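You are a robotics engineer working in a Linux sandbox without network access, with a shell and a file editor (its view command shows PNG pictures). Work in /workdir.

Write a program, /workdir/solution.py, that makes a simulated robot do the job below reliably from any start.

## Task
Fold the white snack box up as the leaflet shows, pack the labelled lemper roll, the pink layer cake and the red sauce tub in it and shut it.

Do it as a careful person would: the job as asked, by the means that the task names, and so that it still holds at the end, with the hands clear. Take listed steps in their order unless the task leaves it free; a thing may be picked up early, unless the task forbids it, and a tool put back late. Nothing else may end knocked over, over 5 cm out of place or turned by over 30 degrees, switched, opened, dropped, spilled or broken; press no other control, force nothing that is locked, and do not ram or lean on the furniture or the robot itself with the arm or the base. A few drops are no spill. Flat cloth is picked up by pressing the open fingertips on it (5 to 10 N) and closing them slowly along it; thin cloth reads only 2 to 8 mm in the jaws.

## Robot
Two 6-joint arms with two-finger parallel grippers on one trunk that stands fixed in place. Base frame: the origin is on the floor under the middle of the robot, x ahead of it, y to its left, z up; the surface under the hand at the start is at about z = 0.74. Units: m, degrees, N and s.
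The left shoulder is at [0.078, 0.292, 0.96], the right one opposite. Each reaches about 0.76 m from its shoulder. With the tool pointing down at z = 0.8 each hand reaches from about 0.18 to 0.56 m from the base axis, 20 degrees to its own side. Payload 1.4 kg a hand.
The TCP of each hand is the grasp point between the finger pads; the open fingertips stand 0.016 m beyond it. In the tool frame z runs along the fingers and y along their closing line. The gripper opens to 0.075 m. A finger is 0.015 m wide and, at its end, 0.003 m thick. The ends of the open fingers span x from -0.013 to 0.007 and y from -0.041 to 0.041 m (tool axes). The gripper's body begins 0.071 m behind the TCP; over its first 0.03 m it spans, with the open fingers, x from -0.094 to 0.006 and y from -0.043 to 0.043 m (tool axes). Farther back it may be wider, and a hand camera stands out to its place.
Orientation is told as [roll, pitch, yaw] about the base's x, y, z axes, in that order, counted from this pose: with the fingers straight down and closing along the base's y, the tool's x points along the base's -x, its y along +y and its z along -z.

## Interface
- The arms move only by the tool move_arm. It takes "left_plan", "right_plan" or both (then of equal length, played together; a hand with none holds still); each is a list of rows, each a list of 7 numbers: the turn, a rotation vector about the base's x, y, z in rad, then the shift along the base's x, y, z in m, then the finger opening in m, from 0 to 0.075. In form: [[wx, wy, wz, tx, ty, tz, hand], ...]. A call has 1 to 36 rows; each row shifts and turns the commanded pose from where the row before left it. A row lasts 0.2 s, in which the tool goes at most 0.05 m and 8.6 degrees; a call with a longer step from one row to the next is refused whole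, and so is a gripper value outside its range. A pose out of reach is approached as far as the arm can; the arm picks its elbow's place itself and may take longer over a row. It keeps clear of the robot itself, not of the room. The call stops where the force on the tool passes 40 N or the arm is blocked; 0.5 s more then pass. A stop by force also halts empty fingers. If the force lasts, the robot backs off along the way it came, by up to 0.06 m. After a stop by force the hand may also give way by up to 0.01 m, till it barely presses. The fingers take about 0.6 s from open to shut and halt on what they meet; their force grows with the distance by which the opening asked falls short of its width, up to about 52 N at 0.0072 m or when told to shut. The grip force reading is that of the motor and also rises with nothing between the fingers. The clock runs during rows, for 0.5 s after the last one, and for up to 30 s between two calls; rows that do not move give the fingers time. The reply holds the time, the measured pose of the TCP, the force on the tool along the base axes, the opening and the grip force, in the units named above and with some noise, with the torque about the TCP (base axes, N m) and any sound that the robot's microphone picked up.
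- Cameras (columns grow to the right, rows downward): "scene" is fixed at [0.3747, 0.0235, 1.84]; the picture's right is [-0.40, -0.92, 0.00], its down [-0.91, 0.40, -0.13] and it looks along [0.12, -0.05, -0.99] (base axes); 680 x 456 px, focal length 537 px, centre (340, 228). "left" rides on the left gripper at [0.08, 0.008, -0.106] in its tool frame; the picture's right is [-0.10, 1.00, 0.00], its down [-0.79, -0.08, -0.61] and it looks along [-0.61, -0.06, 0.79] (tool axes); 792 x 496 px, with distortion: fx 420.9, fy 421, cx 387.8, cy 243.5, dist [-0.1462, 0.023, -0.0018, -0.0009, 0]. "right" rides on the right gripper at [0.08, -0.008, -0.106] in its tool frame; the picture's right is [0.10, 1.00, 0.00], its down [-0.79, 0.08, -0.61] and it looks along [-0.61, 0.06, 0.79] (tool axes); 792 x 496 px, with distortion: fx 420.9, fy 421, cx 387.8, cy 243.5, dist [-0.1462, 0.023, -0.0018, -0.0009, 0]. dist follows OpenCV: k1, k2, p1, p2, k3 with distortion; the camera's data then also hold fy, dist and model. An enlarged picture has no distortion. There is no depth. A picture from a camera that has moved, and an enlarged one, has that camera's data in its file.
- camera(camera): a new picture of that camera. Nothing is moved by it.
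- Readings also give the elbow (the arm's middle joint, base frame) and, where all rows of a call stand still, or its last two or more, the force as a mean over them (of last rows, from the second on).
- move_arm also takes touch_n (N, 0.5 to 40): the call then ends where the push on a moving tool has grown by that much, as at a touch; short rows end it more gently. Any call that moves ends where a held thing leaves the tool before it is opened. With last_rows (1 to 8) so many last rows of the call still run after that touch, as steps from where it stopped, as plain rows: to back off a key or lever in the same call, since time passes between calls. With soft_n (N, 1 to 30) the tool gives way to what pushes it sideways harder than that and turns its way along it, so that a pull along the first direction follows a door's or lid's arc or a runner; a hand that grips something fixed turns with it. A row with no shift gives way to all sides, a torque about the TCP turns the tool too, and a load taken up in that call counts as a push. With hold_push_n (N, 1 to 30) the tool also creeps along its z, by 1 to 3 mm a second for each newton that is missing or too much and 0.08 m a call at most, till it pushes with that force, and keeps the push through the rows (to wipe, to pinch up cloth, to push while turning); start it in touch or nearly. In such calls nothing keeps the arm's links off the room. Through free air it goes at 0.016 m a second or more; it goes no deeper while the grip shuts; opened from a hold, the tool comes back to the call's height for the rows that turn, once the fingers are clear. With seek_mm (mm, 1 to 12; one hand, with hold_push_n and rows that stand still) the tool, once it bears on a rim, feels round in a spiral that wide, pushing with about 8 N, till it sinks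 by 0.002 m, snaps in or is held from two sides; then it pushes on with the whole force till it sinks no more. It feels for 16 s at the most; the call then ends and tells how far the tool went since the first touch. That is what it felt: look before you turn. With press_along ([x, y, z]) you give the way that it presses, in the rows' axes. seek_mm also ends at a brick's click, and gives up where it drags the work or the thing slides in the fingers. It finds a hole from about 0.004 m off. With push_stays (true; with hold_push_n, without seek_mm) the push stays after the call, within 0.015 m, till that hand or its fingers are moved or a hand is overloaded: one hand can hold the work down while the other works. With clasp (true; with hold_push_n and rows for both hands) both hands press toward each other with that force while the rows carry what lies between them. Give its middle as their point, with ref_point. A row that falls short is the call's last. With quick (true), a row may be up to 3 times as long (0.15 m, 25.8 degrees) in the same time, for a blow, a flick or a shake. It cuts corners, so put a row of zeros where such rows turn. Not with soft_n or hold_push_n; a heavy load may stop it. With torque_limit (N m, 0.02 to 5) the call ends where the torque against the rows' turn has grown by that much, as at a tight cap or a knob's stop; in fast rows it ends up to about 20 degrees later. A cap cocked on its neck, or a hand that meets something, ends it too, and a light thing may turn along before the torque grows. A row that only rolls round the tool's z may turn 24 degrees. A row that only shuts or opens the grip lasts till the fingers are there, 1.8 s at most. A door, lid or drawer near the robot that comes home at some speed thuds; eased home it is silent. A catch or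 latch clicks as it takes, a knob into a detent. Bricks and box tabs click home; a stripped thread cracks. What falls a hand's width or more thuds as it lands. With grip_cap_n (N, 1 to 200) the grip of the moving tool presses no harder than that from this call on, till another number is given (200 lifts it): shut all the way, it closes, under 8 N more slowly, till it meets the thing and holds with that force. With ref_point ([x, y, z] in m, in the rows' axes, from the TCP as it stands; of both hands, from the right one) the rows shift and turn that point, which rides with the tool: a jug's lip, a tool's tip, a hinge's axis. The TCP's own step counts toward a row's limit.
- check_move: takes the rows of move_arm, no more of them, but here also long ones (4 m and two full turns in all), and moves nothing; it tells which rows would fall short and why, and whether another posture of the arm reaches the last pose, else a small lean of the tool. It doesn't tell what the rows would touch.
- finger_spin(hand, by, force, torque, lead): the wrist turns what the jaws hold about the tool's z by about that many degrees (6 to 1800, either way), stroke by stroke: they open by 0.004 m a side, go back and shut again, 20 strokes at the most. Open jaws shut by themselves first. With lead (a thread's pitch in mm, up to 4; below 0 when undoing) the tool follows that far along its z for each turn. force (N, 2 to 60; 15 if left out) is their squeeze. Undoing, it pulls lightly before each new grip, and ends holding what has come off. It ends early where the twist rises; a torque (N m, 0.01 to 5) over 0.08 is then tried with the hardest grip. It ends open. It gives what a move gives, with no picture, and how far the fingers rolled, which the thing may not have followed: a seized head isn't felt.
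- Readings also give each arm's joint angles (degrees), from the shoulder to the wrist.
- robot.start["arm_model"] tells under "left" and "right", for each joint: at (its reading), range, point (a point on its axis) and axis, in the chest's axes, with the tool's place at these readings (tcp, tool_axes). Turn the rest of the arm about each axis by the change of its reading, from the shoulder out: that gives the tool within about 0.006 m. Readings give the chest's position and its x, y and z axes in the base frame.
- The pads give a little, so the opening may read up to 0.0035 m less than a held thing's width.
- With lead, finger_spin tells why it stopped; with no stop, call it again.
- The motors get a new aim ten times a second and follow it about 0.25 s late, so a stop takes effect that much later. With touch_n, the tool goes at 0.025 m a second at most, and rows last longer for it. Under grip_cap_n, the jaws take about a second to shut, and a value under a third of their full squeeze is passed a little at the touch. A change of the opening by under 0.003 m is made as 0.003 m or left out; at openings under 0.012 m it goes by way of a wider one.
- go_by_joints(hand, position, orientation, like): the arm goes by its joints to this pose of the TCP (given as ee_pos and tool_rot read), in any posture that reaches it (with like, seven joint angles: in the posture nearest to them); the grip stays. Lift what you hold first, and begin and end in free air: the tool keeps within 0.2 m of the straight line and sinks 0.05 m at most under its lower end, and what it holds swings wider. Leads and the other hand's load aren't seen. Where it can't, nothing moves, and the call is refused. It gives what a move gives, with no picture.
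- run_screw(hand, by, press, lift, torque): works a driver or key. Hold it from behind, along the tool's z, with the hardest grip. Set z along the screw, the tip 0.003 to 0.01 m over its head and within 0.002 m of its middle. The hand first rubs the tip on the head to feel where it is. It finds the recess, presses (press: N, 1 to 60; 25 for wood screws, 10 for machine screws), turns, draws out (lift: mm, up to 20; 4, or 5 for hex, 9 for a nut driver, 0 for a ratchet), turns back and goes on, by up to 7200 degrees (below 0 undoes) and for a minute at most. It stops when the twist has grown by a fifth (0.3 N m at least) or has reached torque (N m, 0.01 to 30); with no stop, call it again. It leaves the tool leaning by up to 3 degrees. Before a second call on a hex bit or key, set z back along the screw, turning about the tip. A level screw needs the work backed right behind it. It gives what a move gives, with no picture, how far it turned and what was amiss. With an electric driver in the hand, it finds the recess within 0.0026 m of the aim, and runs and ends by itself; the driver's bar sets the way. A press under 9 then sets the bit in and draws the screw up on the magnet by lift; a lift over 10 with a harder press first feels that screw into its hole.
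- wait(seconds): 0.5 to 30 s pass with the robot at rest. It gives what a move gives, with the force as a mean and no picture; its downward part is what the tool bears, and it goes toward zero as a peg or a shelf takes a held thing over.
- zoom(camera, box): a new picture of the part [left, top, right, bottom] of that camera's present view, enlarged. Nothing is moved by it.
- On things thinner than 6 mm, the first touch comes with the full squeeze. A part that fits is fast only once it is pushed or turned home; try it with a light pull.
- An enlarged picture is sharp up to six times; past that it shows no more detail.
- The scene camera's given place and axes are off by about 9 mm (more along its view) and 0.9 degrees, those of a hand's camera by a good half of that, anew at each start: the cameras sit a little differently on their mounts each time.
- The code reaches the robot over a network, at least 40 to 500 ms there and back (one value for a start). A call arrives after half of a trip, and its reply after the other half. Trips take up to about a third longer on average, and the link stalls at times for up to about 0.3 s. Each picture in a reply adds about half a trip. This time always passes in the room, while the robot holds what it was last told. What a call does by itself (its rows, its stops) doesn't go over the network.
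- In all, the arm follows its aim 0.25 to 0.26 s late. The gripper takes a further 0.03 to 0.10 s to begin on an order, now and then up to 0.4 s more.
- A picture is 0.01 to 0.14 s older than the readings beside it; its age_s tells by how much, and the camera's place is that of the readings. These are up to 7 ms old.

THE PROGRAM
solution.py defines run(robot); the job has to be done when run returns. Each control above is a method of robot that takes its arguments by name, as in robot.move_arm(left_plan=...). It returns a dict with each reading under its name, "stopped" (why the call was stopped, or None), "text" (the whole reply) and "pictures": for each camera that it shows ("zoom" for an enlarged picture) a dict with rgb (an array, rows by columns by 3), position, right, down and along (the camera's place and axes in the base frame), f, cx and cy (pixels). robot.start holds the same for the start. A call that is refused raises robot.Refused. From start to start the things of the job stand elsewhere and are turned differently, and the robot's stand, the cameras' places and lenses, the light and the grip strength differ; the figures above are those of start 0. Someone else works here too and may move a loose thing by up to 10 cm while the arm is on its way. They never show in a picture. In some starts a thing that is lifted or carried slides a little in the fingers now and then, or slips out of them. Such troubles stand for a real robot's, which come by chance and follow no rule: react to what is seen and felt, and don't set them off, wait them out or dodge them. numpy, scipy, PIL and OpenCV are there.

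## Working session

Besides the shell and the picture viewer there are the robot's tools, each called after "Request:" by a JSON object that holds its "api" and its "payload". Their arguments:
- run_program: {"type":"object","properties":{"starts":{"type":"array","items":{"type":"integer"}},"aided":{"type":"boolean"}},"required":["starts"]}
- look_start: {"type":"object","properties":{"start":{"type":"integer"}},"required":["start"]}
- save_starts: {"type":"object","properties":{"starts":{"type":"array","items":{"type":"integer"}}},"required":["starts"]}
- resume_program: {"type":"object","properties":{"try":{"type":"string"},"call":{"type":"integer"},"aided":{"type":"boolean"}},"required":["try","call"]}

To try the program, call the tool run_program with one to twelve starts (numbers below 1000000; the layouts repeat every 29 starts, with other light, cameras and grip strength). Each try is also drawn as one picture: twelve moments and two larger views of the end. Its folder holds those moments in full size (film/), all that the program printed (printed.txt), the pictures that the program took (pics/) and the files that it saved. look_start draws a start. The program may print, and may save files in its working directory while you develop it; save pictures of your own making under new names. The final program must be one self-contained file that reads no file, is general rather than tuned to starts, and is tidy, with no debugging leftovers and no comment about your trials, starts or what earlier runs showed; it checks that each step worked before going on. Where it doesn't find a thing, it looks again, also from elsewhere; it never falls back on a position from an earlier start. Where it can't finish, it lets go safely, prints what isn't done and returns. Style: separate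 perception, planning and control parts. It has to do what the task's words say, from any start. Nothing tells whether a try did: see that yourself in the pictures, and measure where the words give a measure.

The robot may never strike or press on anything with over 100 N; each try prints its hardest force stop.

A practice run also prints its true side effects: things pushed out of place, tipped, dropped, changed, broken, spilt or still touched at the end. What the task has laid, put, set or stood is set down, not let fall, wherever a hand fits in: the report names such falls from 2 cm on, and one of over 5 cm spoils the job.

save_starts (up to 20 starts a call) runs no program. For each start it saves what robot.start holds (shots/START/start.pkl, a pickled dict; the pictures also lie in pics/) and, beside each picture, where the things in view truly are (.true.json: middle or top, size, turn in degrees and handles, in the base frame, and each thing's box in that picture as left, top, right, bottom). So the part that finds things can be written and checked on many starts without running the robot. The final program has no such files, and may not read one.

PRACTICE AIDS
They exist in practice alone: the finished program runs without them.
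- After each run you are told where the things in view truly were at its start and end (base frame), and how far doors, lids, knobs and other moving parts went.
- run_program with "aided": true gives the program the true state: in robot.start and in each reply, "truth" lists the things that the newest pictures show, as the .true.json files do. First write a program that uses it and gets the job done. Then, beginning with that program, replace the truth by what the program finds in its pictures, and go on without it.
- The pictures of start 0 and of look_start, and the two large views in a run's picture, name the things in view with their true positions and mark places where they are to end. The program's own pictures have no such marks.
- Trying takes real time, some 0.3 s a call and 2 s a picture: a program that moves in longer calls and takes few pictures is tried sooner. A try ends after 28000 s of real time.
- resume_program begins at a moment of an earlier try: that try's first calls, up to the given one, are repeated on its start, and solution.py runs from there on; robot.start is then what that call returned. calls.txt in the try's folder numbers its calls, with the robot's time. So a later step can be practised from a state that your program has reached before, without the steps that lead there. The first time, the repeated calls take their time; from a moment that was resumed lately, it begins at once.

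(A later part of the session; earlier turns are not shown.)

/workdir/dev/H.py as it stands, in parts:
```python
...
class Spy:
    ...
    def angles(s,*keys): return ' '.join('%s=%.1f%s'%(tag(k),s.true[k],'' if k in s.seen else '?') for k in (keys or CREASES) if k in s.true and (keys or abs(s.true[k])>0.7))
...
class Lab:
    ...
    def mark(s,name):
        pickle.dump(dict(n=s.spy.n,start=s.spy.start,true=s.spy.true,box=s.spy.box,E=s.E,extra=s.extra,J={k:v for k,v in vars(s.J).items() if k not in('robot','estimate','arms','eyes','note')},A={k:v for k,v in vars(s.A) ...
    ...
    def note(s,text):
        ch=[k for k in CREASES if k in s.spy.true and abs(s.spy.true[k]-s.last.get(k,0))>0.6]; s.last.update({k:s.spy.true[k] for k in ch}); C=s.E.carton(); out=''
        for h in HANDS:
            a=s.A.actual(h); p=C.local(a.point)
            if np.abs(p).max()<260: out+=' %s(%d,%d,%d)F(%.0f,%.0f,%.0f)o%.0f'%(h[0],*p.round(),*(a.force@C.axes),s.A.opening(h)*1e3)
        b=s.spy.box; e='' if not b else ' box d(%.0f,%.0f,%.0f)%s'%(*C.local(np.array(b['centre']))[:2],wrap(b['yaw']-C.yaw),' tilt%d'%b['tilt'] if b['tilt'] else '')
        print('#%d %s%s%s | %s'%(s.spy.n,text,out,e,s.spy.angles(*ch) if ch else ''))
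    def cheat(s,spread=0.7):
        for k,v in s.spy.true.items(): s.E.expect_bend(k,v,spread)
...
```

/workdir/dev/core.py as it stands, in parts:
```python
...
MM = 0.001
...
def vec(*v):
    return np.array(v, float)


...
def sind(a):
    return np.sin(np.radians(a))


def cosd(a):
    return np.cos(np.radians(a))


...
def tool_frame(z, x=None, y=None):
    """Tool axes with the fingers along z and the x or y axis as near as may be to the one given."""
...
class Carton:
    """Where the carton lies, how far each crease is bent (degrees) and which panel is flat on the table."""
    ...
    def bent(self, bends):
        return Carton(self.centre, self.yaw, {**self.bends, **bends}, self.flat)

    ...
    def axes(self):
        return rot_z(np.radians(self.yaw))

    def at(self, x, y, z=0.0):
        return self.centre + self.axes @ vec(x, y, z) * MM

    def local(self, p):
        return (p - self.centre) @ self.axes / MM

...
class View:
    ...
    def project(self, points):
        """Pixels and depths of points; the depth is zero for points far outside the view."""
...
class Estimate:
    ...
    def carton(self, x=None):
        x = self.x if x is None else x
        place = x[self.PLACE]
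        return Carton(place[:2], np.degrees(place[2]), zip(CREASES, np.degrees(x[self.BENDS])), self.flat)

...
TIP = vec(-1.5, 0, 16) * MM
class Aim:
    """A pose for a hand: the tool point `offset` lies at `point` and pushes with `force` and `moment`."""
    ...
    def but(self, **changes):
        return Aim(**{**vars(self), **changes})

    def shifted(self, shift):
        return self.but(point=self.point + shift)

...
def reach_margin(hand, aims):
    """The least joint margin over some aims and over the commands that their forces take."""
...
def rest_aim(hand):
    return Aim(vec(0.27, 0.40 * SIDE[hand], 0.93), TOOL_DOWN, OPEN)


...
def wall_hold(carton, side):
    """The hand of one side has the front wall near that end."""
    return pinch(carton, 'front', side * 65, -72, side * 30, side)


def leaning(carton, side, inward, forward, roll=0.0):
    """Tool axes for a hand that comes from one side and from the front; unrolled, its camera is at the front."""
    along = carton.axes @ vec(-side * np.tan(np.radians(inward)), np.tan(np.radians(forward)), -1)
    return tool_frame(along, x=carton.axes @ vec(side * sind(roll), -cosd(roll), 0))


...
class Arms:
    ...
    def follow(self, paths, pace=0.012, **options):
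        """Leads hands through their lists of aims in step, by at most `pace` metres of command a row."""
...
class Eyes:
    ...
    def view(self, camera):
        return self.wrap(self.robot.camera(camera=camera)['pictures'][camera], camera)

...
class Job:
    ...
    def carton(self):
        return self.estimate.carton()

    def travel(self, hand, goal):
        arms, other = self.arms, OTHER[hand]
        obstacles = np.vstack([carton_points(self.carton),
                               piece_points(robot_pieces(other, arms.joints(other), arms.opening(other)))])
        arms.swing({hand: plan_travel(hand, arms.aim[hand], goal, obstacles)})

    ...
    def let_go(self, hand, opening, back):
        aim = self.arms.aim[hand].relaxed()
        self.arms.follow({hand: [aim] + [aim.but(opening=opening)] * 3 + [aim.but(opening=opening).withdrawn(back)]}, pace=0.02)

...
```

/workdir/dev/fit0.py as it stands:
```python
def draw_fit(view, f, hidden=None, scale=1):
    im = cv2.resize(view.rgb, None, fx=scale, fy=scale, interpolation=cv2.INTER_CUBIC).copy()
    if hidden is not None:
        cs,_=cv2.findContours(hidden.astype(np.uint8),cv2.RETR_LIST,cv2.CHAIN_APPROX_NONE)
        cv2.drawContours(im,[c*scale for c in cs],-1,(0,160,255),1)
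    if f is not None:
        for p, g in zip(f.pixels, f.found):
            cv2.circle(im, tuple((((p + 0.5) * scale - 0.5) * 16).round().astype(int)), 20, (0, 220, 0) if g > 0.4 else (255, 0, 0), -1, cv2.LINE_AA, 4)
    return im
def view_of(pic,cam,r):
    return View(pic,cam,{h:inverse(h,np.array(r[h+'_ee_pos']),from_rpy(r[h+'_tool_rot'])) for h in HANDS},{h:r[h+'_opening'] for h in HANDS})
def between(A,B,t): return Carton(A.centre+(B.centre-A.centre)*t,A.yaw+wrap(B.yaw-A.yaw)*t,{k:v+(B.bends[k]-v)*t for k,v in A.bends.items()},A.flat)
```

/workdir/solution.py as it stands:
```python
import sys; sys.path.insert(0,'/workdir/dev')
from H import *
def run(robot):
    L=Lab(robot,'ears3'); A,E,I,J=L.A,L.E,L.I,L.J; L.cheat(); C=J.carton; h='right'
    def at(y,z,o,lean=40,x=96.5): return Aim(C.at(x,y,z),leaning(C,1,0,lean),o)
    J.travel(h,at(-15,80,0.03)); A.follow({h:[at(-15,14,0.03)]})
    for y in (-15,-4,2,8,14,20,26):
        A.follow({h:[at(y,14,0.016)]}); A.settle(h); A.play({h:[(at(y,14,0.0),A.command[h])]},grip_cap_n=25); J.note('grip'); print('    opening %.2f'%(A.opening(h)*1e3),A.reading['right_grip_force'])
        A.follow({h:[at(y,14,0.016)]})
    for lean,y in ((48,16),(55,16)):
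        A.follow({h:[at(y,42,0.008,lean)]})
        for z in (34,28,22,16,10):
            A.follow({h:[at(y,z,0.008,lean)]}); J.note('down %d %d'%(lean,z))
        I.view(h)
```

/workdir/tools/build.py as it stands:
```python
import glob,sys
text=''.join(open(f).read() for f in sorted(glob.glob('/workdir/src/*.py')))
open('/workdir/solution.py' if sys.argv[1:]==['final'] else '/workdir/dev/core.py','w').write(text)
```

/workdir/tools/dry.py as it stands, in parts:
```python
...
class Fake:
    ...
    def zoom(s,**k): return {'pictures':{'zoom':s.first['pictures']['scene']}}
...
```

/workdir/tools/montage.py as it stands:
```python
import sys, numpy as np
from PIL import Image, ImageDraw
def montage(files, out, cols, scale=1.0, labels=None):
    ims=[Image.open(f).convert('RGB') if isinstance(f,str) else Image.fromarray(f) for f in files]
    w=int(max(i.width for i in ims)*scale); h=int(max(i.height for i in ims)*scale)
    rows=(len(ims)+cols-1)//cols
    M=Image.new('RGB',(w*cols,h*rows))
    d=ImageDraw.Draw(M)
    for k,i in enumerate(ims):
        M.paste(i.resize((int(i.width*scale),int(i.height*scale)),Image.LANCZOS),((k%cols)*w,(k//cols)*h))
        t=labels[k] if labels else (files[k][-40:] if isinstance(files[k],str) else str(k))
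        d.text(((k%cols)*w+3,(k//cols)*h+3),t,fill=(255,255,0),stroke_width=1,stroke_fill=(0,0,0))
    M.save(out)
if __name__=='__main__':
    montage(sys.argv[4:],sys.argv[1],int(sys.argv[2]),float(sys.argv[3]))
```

View /workdir/runs/049_start28/film.png

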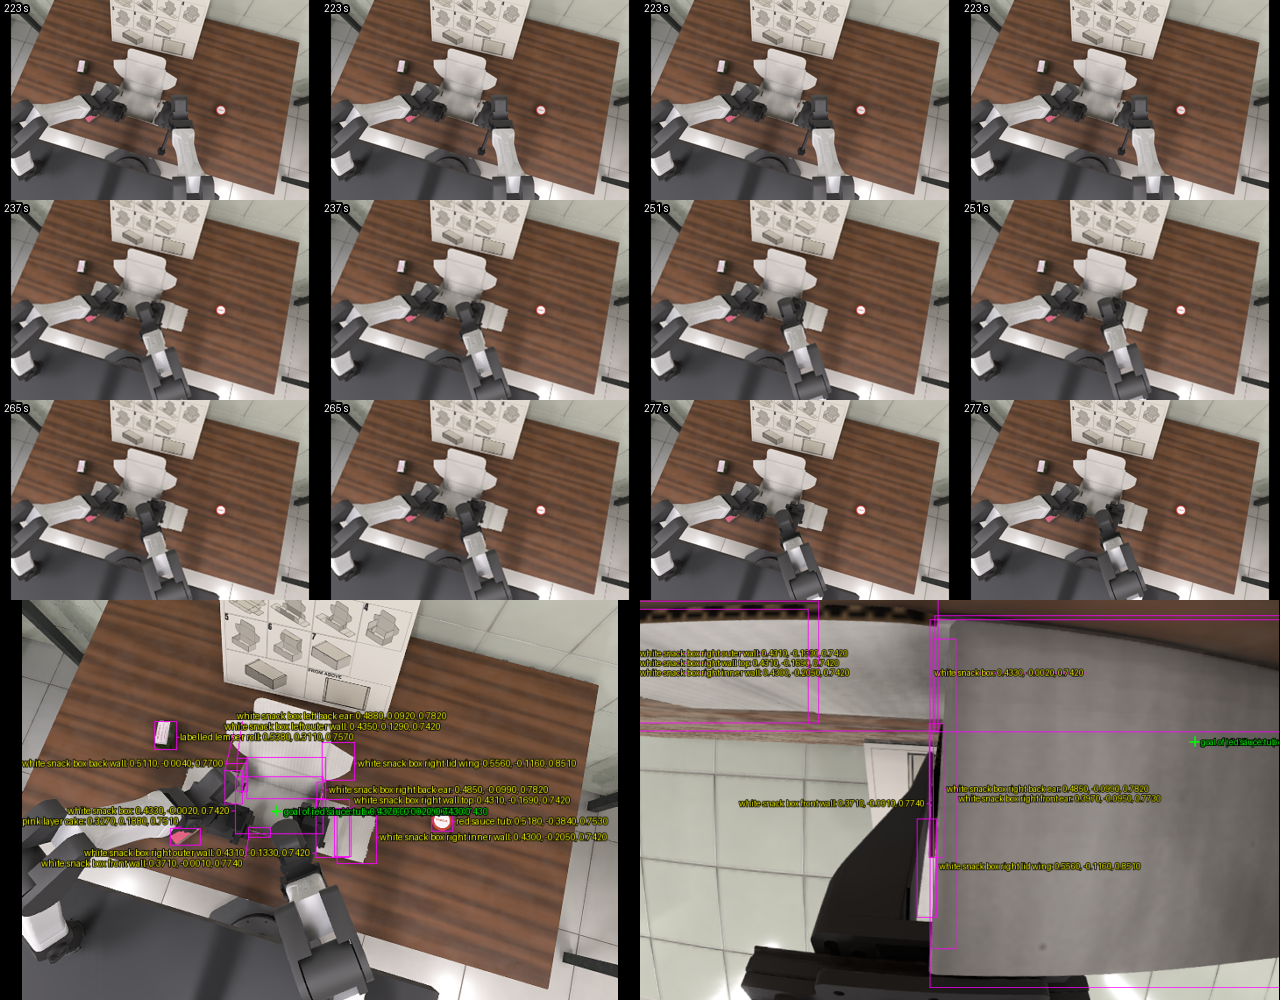

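```bash
cd /workdir && cat runs/044_start28/solution.py; cut -c1-230 runs/044_start28/printed.txt; ls -la marks; tail -5 runs/044_start28/calls.txt | cut -c1-200
```

```text
import sys; sys.path.insert(0,'/workdir/dev')
from H import *
def run(robot):
    L=Lab(robot,'side90'); A,E,I,J=L.A,L.E,L.I,L.J; K=('back','front'); C=E.carton(); s=-1; h='left'; o='right'
    H=holder(Carton((0.43,0),270).bent({'front':90}),1,8,65,30); ex,ey=s*C.axes[:,0],C.axes[:,1]
    K=(('outer',s),('rim',s),('inner',s),('front ear',s),('back ear',s))+K
    ax=A.aim[h].axes
    def go(p,**k):
        try: A.follow(p,**k)
        except Stopped: L.show('stopped',*K); A.follow({h:w[-1:] for h,w in p.items()},**k)
    def mid(x,z,op,F): return Aim(C.at(s*x,0,z),ax,op*MM,force=F)
    W=[mid(84,55,72,-4*Z-ex),mid(75,45,56,-4*Z),mid(75,32,52,-2.5*Z),mid(75,18,50,-1.5*Z)]
    go({h:W,o:[H]}); a=mid(95,18,0,0*Z)
    go({h:[mid(86,18,28,0*Z),a]},grip_cap_n=25); L.show('pinch',*K); print(A.opening(h),A.reading['text']); I.view(h)
    for f in (3,6,10,15):
        go({h:[a.but(force=-f*Z)]}); L.show('press',*K,hands=[h])
    a=a.but(opening=0.016)
    go({h:[a]}); L.show('open',*K,hands=[h])
    go({h:[a.but(opening=0.03),a.but(opening=0.03).withdrawn(0.09)]}); I.view(h); I.view('scene'); L.show('off',*K,hands=[h]); L.mark('side1')
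#106 pinch l [-80.3   0.7  16.3] F[-2.3 -0.2  2.2] r [ 65.7 -62.2  12.7] F[-0.  -0.2 -8. ] | o-=88.8 r-=60.0 i-=94.8 fe-=89.5 be-=89.3 back=80.5 front=89.3
0.0355 time_s: 222.9
left_ee_pos: [0.4284, 0.0788, 0.771]
left_tool_rot: [-2.8, -19.6, -1.9]
left_contact_force: [2.9, -4.7, 0.2]
left_moment: [0.03, 0.03, 0.06]
left_opening: 0.0355
left_grip_force: 1.5
left_joint angles: [31.0, 39.5, 0.0, 101.2, 20.7, 96.9, 27.5]
left_elbow: [0.2208, 0.203, 1.164]
right_ee_pos: [0.3678, -0.0813, 0.7634]
right_tool_rot: [1.9, -30.5, 88.5]
right_contact_force: [-1.2, 1.4, 7.9]
right_moment: [-0.08, -0.12, 0.06]
right_opening: 0.0024
right_grip_force: 26.2
right_joint angles: [28.9, 32.6, 0.0, 117.2, 15.3, 63.0, -56.5]
right_elbow: [0.2019, -0.2216, 1.1821]
left joints allow a turn about the tool's z of: [150.0, -90.0]
chest position: [-0.0003, -0.0, 0.9601]
chest axes: [[1.0, 0.0, 0.0001], [0.0, 1.0, 0.0], [-0.0001, 0.0, 1.0]]
#108 press l [-89.7   1.   15.3] F[-0.9 -0.5 -1. ] | o-=89.8 r-=60.0 i-=113.1 fe-=89.6 be-=89.9 back=81.1 front=89.3
#109 press l [-91.5   1.4  15.2] F[-0.5 -0.5 -4.1] | o-=90.3 r-=61.0 i-=118.6 fe-=89.8 be-=90.0 back=81.8 front=89.3
#110 press l [-90.    1.5  15.2] F[-0.7 -0.5 -7.9] | o-=90.3 r-=61.0 i-=118.7 fe-=89.9 be-=90.0 back=82.2 front=89.3
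#111 press l [-90.1   2.8  16.1] F[ -0.6  -0.6 -13.1] | o-=90.3 r-=61.0 i-=118.6 fe-=89.9 be-=89.9 back=82.3 front=89.3
#112 open l [-92.1  -1.4  14.4] F[-0.7 -0.3  1.8] | o-=90.0 r-=60.1 i-=114.8 fe-=89.6 be-=89.6 back=82.5 front=89.3
#115 off l [-94.6 -30.6 100.1] F[-0.1 -0.2  1.2] | o-=51.2 r-=37.7 i-=67.6 fe-=88.6 be-=85.7 back=82.5? front=89.3
MARK side1 115
total 98716
drwxr-xr-x  2 agent agent    4096 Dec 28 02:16 .
drwxr-xr-x 11 agent agent    4096 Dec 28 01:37 ..
-rw-r--r--  1 agent agent     506 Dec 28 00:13 a.pkl
-rw-r--r--  1 agent agent     506 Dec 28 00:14 b.pkl
-rw-r--r--  1 agent agent 3321337 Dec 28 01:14 back1.pkl
-rw-r--r--  1 agent agent 3321257 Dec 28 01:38 backheld.pkl
-rw-r--r--  1 agent agent 3321220 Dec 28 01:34 backup.pkl
-rw-r--r--  1 agent agent 3321544 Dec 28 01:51 be1.pkl
-rw-r--r--  1 agent agent     506 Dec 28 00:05 c.pkl
-rw-r--r--  1 agent agent 3320804 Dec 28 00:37 cal28.pkl
-rw-r--r--  1 agent agent 3321225 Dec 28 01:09 carried.pkl
-rw-r--r--  1 agent agent 3321285 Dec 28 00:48 creased.pkl
-rw-r--r--  1 agent agent 3321282 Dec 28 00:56 creased2.pkl
-rw-r--r--  1 agent agent     540 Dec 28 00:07 d.pkl
-rw-r--r--  1 agent agent     540 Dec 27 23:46 e.pkl
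-rw-r--r--  1 agent agent 3321588 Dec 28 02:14 ears3.pkl
-rw-r--r--  1 agent agent 3321549 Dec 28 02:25 ears4.pkl
-rw-r--r--  1 agent agent 3321628 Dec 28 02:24 earsheld.pkl
-rw-r--r--  1 agent agent 3321687 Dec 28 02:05 earsin.pkl
-rw-r--r--  1 agent agent     540 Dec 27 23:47 f.pkl
-rw-r--r--  1 agent agent 3321540 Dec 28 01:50 fe1.pkl
-rw-r--r--  1 agent agent 3321233 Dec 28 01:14 flapedge.pkl
-rw-r--r--  1 agent agent 3321253 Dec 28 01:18 frontedge.pkl
-rw-r--r--  1 agent agent 3321356 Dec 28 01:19 frontpinched.pkl
-rw-r--r--  1 agent agent 3321357 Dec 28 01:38 frontpinched2.pkl
-rw-r--r--  1 agent agent 3320994 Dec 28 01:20 frontup.pkl
-rw-r--r--  1 agent agent 3321195 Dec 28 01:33 frontup2.pkl
-rw-r--r--  1 agent agent     540 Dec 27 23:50 g.pkl
-rw-r--r--  1 agent agent 3321457 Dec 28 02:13 lefthold.pkl
-rw-r--r--  1 agent agent 3321511 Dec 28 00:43 lifted.pkl
-rw-r--r--  1 agent agent 3321326 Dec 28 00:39 loaded.pkl
-rw-r--r--  1 agent agent 3321349 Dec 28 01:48 poseA.pkl
-rw-r--r--  1 agent agent 1388727 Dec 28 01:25 probe.pkl
-rw-r--r--  1 agent agent 3321432 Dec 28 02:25 side1.pkl
-rw-r--r--  1 agent agent 3321552 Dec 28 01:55 side120.pkl
-rw-r--r--  1 agent agent 3321378 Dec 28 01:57 side90.pkl
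-rw-r--r--  1 agent agent 3321385 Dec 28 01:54 sidetilt.pkl
-rw-r--r--  1 agent agent 3321374 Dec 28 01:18 tilted.pkl
-rw-r--r--  1 agent agent 3321406 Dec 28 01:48 turned243.pkl
-rw-r--r--  1 agent agent 3321346 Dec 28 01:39 wallsup.pkl
111 227.3 s move_arm
112 229.7 s move_arm
113 232.3 s move_arm
114 232.5 s camera
115 232.7 s camera
```

```bash
cd /workdir && cat > solution.py <<'EOF'
import sys; sys.path.insert(0,'/workdir/dev')
from H import *
def run(robot):
    L=Lab(robot,'side90'); A,E,I,J=L.A,L.E,L.I,L.J; C=E.carton(); s=-1; h='left'; o='right'
    H=wall_hold(Carton((0.43,0),270).bent({'front':90}),1).but(force=-8*Z); ex,ey=s*C.axes[:,0],C.axes[:,1]
    def mid(x,y,z,op,F,lean): return Aim(C.at(s*x,y,z),leaning(C,s,0,lean),op*MM,force=F)
    A.follow({h:[mid(84,5,55,72,-4*Z-ex,31),mid(75,10,45,56,-4*Z,35),mid(75,15,34,52,-2.5*Z,40),mid(75,22,27,50,-1.5*Z,45)],o:[H]}); J.note('down')
    A.follow({h:[mid(86,25,27,28,0*Z,46),mid(95,25,27,12,0*Z,46)]},grip_cap_n=25); J.note('closed')
    a=mid(95,25,20,10.5,0*Z,46); PL=vec(12,0,-66)*MM
    a=a.but(point=a.point+a.axes@(PL-TIP),offset=PL); print(C.local(a.point))
    for f in (0,4,8,12,16,20,25):
        A.follow({h:[a.but(force=-f*Z)]}); J.note('press %d'%f)
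    I.view(h)
    A.follow({h:[a.but(force=-25*Z,opening=0.0)]}); J.note('squeeze')
    A.follow({h:[a.but(opening=0.016)]}); J.note('open')
    J.let_go(h,0.03,0.09); I.view(h); I.view('scene'); J.note('off'); L.mark('side1')
EOF
python3 tools/dry.py
```

```text
dry ok 12 calls 48 rows
```

Request:
{"api": "resume_program", "payload": {"try": "runs/043_start28", "call": 104, "aided": true}}

```text
start 28: the program ran to its end; ended at 241 s after 16 calls; force stops 0; side effects: sb box front is still touched; picture: runs/050_start28/film.png
truly, at the start (base frame, m): white snack box middle [0.458, -0.008, 0.741], turned 179.0 degrees; labelled lemper roll middle [0.538, 0.311, 0.757], turned -80.0 degrees; white snack box inside top [0.458, -0.012, 0.743], turned 179.0 degrees; pink layer cake middle [0.326, 0.187, 0.751], turned 53.0 degrees; red sauce tub middle [0.518, -0.384, 0.753], turned -85.0 degrees; white snack box right lid wing middle [0.343, -0.192, 0.741], turned to 0.0 degrees (shut 90.0, open 0.0); white snack box right back ear middle [0.334, -0.097, 0.741], turned to 0.0 degrees (shut 90.0, open 0.0); white snack box lid middle [0.454, -0.194, 0.741], turned to -0.0 degrees (shut 90.0, open 0.0); white snack box back wall middle [0.456, -0.102, 0.741], turned to -0.0 degrees (shut 90.0, open 0.0); white snack box tuck flap middle [0.452, -0.283, 0.741], turned to -0.0 degrees (shut 90.0, open 0.0); white snack box right front ear middle [0.338, 0.088, 0.741], turned to -0.0 degrees (shut 90.0, open 0.0); white snack box right outer wall middle [0.327, -0.005, 0.741], turned to 0.0 degrees (shut 90.0, open 0.0); white snack box right wall top middle [0.292, -0.004, 0.741], turned to 0.0 degrees (shut 90.0, open 0.0); white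 snack box right inner wall middle [0.256, -0.003, 0.741], turned to 0.0 degrees (shut 90.0, open 0.0); white snack box left lid wing middle [0.565, -0.197, 0.741], turned to 0.0 degrees (shut 90.0, open 0.0); white snack box front wall middle [0.461, 0.086, 0.741], turned to 0.0 degrees (shut 90.0, open 0.0)
truly, at the end (base frame, m): white snack box middle [0.435, -0.006, 0.742], turned -91.0 degrees; labelled lemper roll middle [0.538, 0.311, 0.757], turned -80.0 degrees; white snack box inside top [0.439, -0.006, 0.743], turned -91.0 degrees; red sauce tub middle [0.518, -0.384, 0.753], turned -85.0 degrees; white snack box right front ear middle [0.371, -0.127, 0.773], turned to 1.3 degrees (shut 90.0, open 0.0); white snack box left wall top middle [0.437, 0.089, 0.808], turned to 71.0 degrees (shut 90.0, open 0.0); white snack box left front ear middle [0.403, 0.09, 0.773], turned to 89.6 degrees (shut 90.0, open 0.0); white snack box front wall middle [0.373, -0.005, 0.774], turned to 88.7 degrees (shut 90.0, open 0.0); white snack box left inner wall middle [0.437, 0.085, 0.777], turned to 108.1 degrees (shut 90.0, open 0.0); white snack box left outer wall middle [0.437, 0.092, 0.774], turned to 89.8 degrees (shut 90.0, open 0.0); white snack box right outer wall middle [0.432, -0.137, 0.742], turned to 0.6 degrees (shut 90.0, open 0.0); white snack box left back ear middle [0.475, 0.088, 0.776], turned to 89.6 degrees (shut 90.0, open 0.0); white snack box right wall top middle [0.431, -0.173, 0.743], turned to 1.2 degrees (shut 90.0, open 0.0); white snack box left lid wing middle [0.513, 0.103, 0.866], turned to 1.4 degrees (shut 90.0, open 0.0); white snack box right back ear middle [0.498, -0.13, 0.773], turned to -1.4 degrees (shut 90.0, open 0.0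); white snack box right inner wall middle [0.43, -0.208, 0.744], turned to 1.0 degrees (shut 90.0, open 0.0)
truly, parts that move: white snack box right lid wing turns from 90 (shut) to 0 (open) degrees: 0 at the start, 0 to 0 on the way, 0 at the end; white snack box right back ear turns from 90 (shut) to 0 (open) degrees: 0 at the start, -1.4 to 0 on the way, -1.4 at the end; white snack box lid turns from 90 (shut) to 0 (open) degrees: -0 at the start, -0 to -0 on the way, -0 at the end; white snack box back wall turns from 90 (shut) to 0 (open) degrees: -0 at the start, -0 to 83.2 on the way, 83.2 at the end; white snack box tuck flap turns from 90 (shut) to 0 (open) degrees: -0 at the start, -0 to -0 on the way, -0 at the end; white snack box right front ear turns from 90 (shut) to 0 (open) degrees: -0 at the start, -0 to 1.3 on the way, 1.3 at the end; white snack box right outer wall turns from 90 (shut) to 0 (open) degrees: 0 at the start, 0 to 2.1 on the way, 0.6 at the end; white snack box right wall top turns from 90 (shut) to 0 (open) degrees: 0 at the start, 0 to 1.9 on the way, 1.2 at the end
#105 down l(-73,15,24)F(-0,3,-3)o50 r(66,-62,13)F(-0,-0,-8)o2 box d(7,-1,-0) | front=89.2 back=80.5 flap=1.2? fe+=1.3 be+=-1.4? o+=0.7 r+=1.2 i+=1.1? fe-=89.4 be-=89.1 o-=88.0 r-=64.7 i-=75.4 w-=1.5
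#106 closed l(-81,23,27)F(-2,1,1)o32 r(66,-62,13)F(-0,-0,-8)o2 box d(7,-1,-0) | o-=88.8 r-=60.6 i-=95.2
[-95.  -43.4  67.3]
#107 press 0 l(-89,-45,73)F(-0,4,-5)o17 r(66,-62,13)F(-0,-0,-8)o2 box d(7,-0,-1) | o-=89.5 i-=109.8
  NOTE 108 stopped in row 2 (left hand): the held thing left the tool; the commanded pose is now the measured one
#109 press 4 l(-92,-44,69)F(-0,1,-6)o11 r(65,-59,14)F(-0,-0,-8)o2 box d(6,1,-0) | back=82.4 be-=89.8 o-=90.2 r-=61.6 i-=116.5
#110 press 8 l(-92,-44,69)F(-0,1,-9)o11 r(65,-59,14)F(-0,-0,-8)o2 box d(6,1,-0) | r-=63.3 i-=114.8
#111 press 12 l(-91,-43,69)F(-1,1,-13)o11 r(65,-59,14)F(-0,-0,-8)o2 box d(6,1,-0) | r-=64.9 i-=113.3
#112 press 16 l(-90,-42,70)F(-1,1,-16)o11 r(65,-59,14)F(-0,-0,-8)o2 box d(6,1,-0) | r-=67.3 i-=111.1
#113 press 20 l(-90,-45,68)F(-1,1,-21)o11 r(65,-59,14)F(-0,-0,-8)o2 box d(6,1,-0) | r-=69.3 i-=109.1
#114 press 25 l(-91,-44,67)F(-1,0,-25)o11 r(65,-59,14)F(-0,-0,-8)o2 box d(6,1,-0) | back=83.1
#116 squeeze l(-92,-44,68)F(-1,0,-25)o9 r(65,-59,14)F(-0,-0,-8)o2 box d(6,1,-0) | r-=70.0 i-=110.0
#117 open l(-92,-45,67)F(-1,1,-0)o16 r(65,-59,14)F(-0,-0,-8)o2 box d(6,1,-0) | r-=71.0 i-=108.0
#120 off l(-95,-108,128)F(-1,-1,2)o30 r(65,-59,14)F(-0,-0,-8)o2 box d(6,1,-0) | 
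MARK side1 120
```

```bash
cd /workdir && tail -16 runs/050_start28/calls.txt | cut -c1-200; ls runs/050_start28/pics; python3 tools/montage.py /tmp/m.png 2 1 runs/050_start28/pics/*_left.png
```

```text
105 222.7 s move_arm
106 223.9 s move_arm
107 224.8 s move_arm
108 226.8 s move_arm
109 227.8 s move_arm
110 228.9 s move_arm
111 229.9 s move_arm
112 231.0 s move_arm
113 232.0 s move_arm
114 233.3 s move_arm
115 233.4 s camera
116 235.1 s move_arm
117 238.1 s move_arm
118 240.8 s move_arm
119 240.9 s camera
120 241.1 s camera
151_left.json
151_left.png
156_left.json
156_left.png
157_scene.json
157_scene.png
```

View /tmp/m.png

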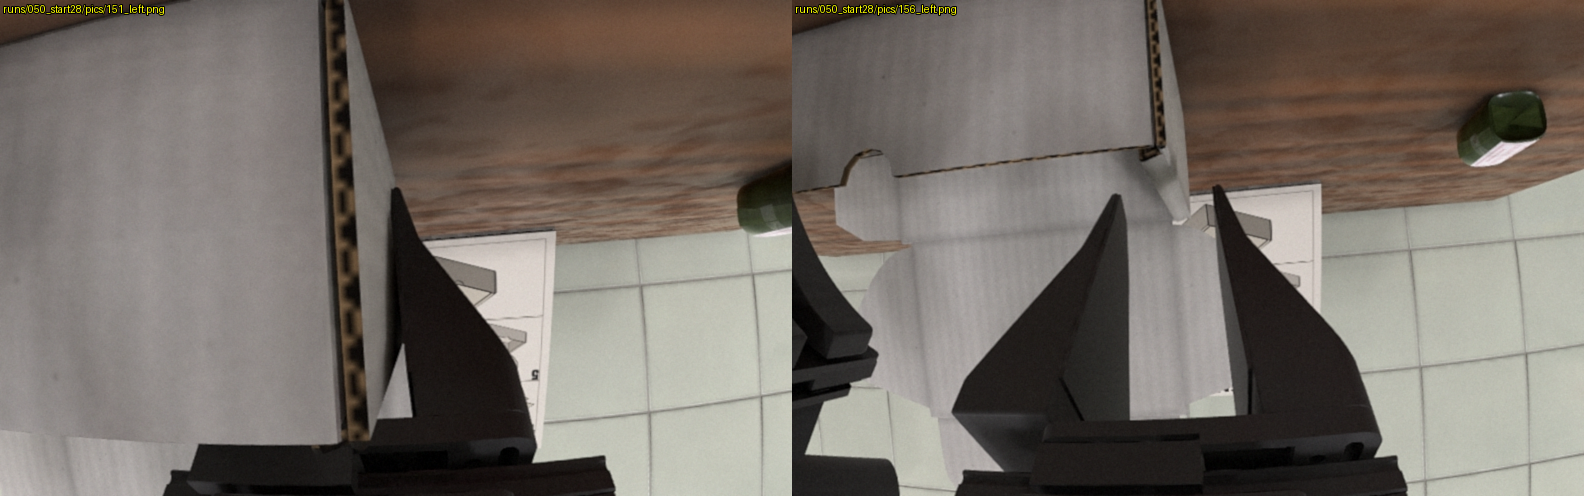

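```bash
cd /workdir && cat > solution.py <<'EOF'
import sys; sys.path.insert(0,'/workdir/dev')
from H import *
def run(robot):
    L=Lab(robot,'side1'); A,E,I,J=L.A,L.E,L.I,L.J; C=E.carton(); s=-1; h='left'; o='right'
    print([k for k in robot.start if not k.startswith(('left_','right_'))]); L.cheat(); C=J.carton
    def mid(x,y,z,op,F,lean): return Aim(C.at(s*x,y,z),leaning(C,s,0,lean),op*MM,force=F)
    a=mid(95,36,17,14,0*Z,44); PL=vec(12,0,-66)*MM
    a=a.but(point=a.point+a.axes@(PL-TIP),offset=PL); print(C.local(a.point))
    A.follow({h:[a.shifted(0.04*Z).but(opening=0.03),a.shifted(0.01*Z).but(opening=0.02)]})
    for f in (0,10,20,26,30,34,0):
        try: A.follow({h:[a.but(force=-f*Z)]})
        except Stopped: break
        J.note('press %d'%f); print('    ',L.spy.angles(('rim',s),('inner',s),('outer',s),'back'),A.reading['left_contact_force'],[(k,A.reading[k]) for k in A.reading if 'sound' in k])
    J.let_go(h,0.03,0.09); J.note('off')
    # look into the box
    look=Aim(C.at(-10,0,110),tool_frame(C.axes@vec(-0.1,0.1,-1),x=C.axes@vec(1,-1,0)),0.075)
    for roll in (-90,-60,-120,-30,0):
        look=Aim(C.at(-50,0,100),tool_frame(-Z,x=C.axes@vec(cosd(roll),sind(roll),0)),0.075); print(roll,reach_margin(h,[look]))
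    J.let_go(o,0.02,0.09); J.travel(o,rest_aim(o)); J.note('free')
    look=Aim(C.at(-40,0,90),tool_frame(-Z,x=C.axes@vec(cosd(-50),sind(-50),0)),0.075); J.travel(h,look); v=I.view(h)
    px=v.project(np.array([C.at(-91,32,3)]))[0][0]; print(px)
    robot.zoom(camera=h,box=[int(px[0]-100),int(px[1]-63),int(px[0]+100),int(px[1]+63)])
EOF
python3 tools/dry.py v | grep -v '^#' | tail -8
```

```text
-120 13.71888690632096
-30 24.088162419932132
0 -0.39831094172777415
  NOTE 130 
  NOTE 131 
  NOTE 132 
[326.2 227.6]
dry ok 12 calls 89 rows
```

Request:
{"api": "resume_program", "payload": {"try": "runs/050_start28", "call": 120, "aided": true}}

```text
start 28: the program ran to its end; ended at 268 s after 14 calls; force stops 0; side effects: sb box lid is still touched; picture: runs/051_start28/film.png
truly, at the start (base frame, m): white snack box middle [0.458, -0.008, 0.741], turned 179.0 degrees; labelled lemper roll middle [0.538, 0.311, 0.757], turned -80.0 degrees; white snack box inside top [0.458, -0.012, 0.743], turned 179.0 degrees; pink layer cake middle [0.326, 0.187, 0.751], turned 53.0 degrees; red sauce tub middle [0.518, -0.384, 0.753], turned -85.0 degrees; white snack box right lid wing middle [0.343, -0.192, 0.741], turned to 0.0 degrees (shut 90.0, open 0.0); white snack box right back ear middle [0.334, -0.097, 0.741], turned to 0.0 degrees (shut 90.0, open 0.0); white snack box lid middle [0.454, -0.194, 0.741], turned to -0.0 degrees (shut 90.0, open 0.0); white snack box back wall middle [0.456, -0.102, 0.741], turned to -0.0 degrees (shut 90.0, open 0.0); white snack box tuck flap middle [0.452, -0.283, 0.741], turned to -0.0 degrees (shut 90.0, open 0.0); white snack box right front ear middle [0.338, 0.088, 0.741], turned to -0.0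 degrees (shut 90.0, open 0.0); white snack box right outer wall middle [0.327, -0.005, 0.741], turned to 0.0 degrees (shut 90.0, open 0.0); white snack box right wall top middle [0.292, -0.004, 0.741], turned to 0.0 degrees (shut 90.0, open 0.0); white snack box right inner wall middle [0.256, -0.003, 0.741], turned to 0.0 degrees (shut 90.0, open 0.0); white snack box left lid wing middle [0.565, -0.197, 0.741], turned to 0.0 degrees (shut 90.0, open 0.0); white snack box front wall middle [0.461, 0.086, 0.741], turned to 0.0 degrees (shut 90.0, open 0.0)
truly, at the end (base frame, m): white snack box middle [0.445, 0.002, 0.753], turned -90.0 degrees; labelled lemper roll middle [0.538, 0.311, 0.757], turned -80.0 degrees; white snack box inside top [0.449, 0.002, 0.754], turned -90.0 degrees; pink layer cake middle [0.327, 0.188, 0.751], turned 55.0 degrees; red sauce tub middle [0.518, -0.384, 0.753], turned -85.0 degrees; white snack box front wall middle [0.389, 0.002, 0.796], turned to 88.8 degrees (shut 90.0, open 0.0); white snack box left wall top middle [0.457, 0.097, 0.817], turned to 89.2 degrees (shut 90.0, open 0.0); white snack box left front ear middle [0.417, 0.097, 0.79], turned to 89.5 degrees (shut 90.0, open 0.0); white snack box left inner wall middle [0.451, 0.094, 0.785], turned to 90.2 degrees (shut 90.0, open 0.0); white snack box left outer wall middle [0.451, 0.101, 0.785], turned to 89.6 degrees (shut 90.0, open 0.0); white snack box left back ear middle [0.485, 0.097, 0.778], turned to 89.5 degrees (shut 90.0, open 0.0); white snack box lid middle [0.533, 0.002, 0.863], turned to -0.5 degrees (shut 90.0, open 0.0); white snack box back wall middle [0.512, 0.002, 0.773], turned to 88.0 degrees (shut 90.0, open 0.0); white snack box left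 lid wing middle [0.532, 0.113, 0.864], turned to 1.4 degrees (shut 90.0, open 0.0); white snack box tuck flap middle [0.552, 0.002, 0.95], turned to 1.1 degrees (shut 90.0, open 0.0); white snack box right front ear middle [0.39, -0.12, 0.795], turned to 1.3 degrees (shut 90.0, open 0.0)
truly, parts that move: white snack box right lid wing turns from 90 (shut) to 0 (open) degrees: 0 at the start, 0 to 0.2 on the way, 0.2 at the end; white snack box right back ear turns from 90 (shut) to 0 (open) degrees: 0 at the start, -1.4 to 0 on the way, -1.4 at the end; white snack box lid turns from 90 (shut) to 0 (open) degrees: -0 at the start, -0.5 to -0 on the way, -0.5 at the end; white snack box back wall turns from 90 (shut) to 0 (open) degrees: -0 at the start, -0 to 88 on the way, 88 at the end; white snack box tuck flap turns from 90 (shut) to 0 (open) degrees: -0 at the start, -0 to 1.1 on the way, 1.1 at the end; white snack box right front ear turns from 90 (shut) to 0 (open) degrees: -0 at the start, -0 to 1.3 on the way, 1.3 at the end; white snack box right outer wall turns from 90 (shut) to 0 (open) degrees: 0 at the start, 0 to 2.1 on the way, 0.5 at the end; white snack box right wall top turns from 90 (shut) to 0 (open) degrees: 0 at the start, 0 to 1.9 on the way, 1 at the end
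['stopped', 'text', 'time_s', 'chest position', 'chest axes', 'taken', 'truth', 'pictures', 'arm_model']
[-95.  -30.7  66.6]
#122 press 0 l(-94,-33,68)F(-0,1,-2)o14 r(65,-59,14)F(-0,-0,-8)o2 box d(6,1,-0) | front=88.7 back=83.2 flap=1.2? fe+=1.3 be+=-1.4? r+=1.2 i+=1.0? fe-=89.6 be-=89.6 o-=89.9 r-=70.4 i-=108.6 w-=1.4
     r-=70.4 i-=108.6 o-=89.9 back=83.2 [-1.4, 0.4, 1.8] []
#123 press 10 l(-93,-31,69)F(-0,1,-11)o14 r(65,-59,14)F(-0,-0,-8)o2 box d(6,1,-0) | r-=72.1 i-=107.0
     r-=72.1 i-=107.0 o-=89.9 back=83.3 [-0.7, -1.1, 11.1] []
  NOTE 124 heard: click, click
#124 press 20 l(-92,-30,68)F(-1,0,-20)o14 r(65,-58,14)F(-0,-0,-8)o2 box d(6,1,-0) | r-=80.1 i-=99.2
     r-=80.1 i-=99.2 o-=90.0 back=83.7 [-0.6, 1.0, 21.8] []
#125 press 26 l(-92,-31,66)F(-1,-0,-25)o14 r(65,-58,14)F(-0,-0,-8)o2 box d(6,1,-0) | back=87.8 r-=90.1 i-=90.2
     r-=90.1 i-=90.2 o-=89.6 back=87.8 [0.4, 0.2, 24.8] []
#126 press 30 l(-92,-31,63)F(-1,-2,-26)o14 r(65,-58,14)F(-0,-0,-8)o2 box d(6,1,-0) | 
     r-=90.1 i-=90.2 o-=89.6 back=87.8 [1.2, -1.5, 29.0] []
#127 press 34 l(-92,-30,63)F(-1,-2,-30)o14 r(65,-58,14)F(-0,-0,-8)o2 box d(6,1,-0) | 
     r-=90.1 i-=90.2 o-=89.6 back=87.8 [1.7, -0.6, 30.8] []
#128 press 0 l(-94,-33,66)F(-0,0,-0)o14 r(65,-59,14)F(-0,-0,-8)o2 box d(6,1,-0) | r-=89.2
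     r-=89.2 i-=90.2 o-=89.6 back=87.8 [-1.5, 0.5, 0.5] []
#129 off l(-95,-94,130)F(-0,-1,1)o30 r(65,-59,14)F(-0,-0,-8)o2 box d(6,1,-0) | 
-90 15.686993523781757
-60 19.70479212926133
-120 13.71888690632096
-30 24.088162419932132
0 -0.39831094172777415
#131 free l(-95,-94,129)F(-0,-1,2)o30 box d(-2,9,1) | 
[422.9 207.5]
```

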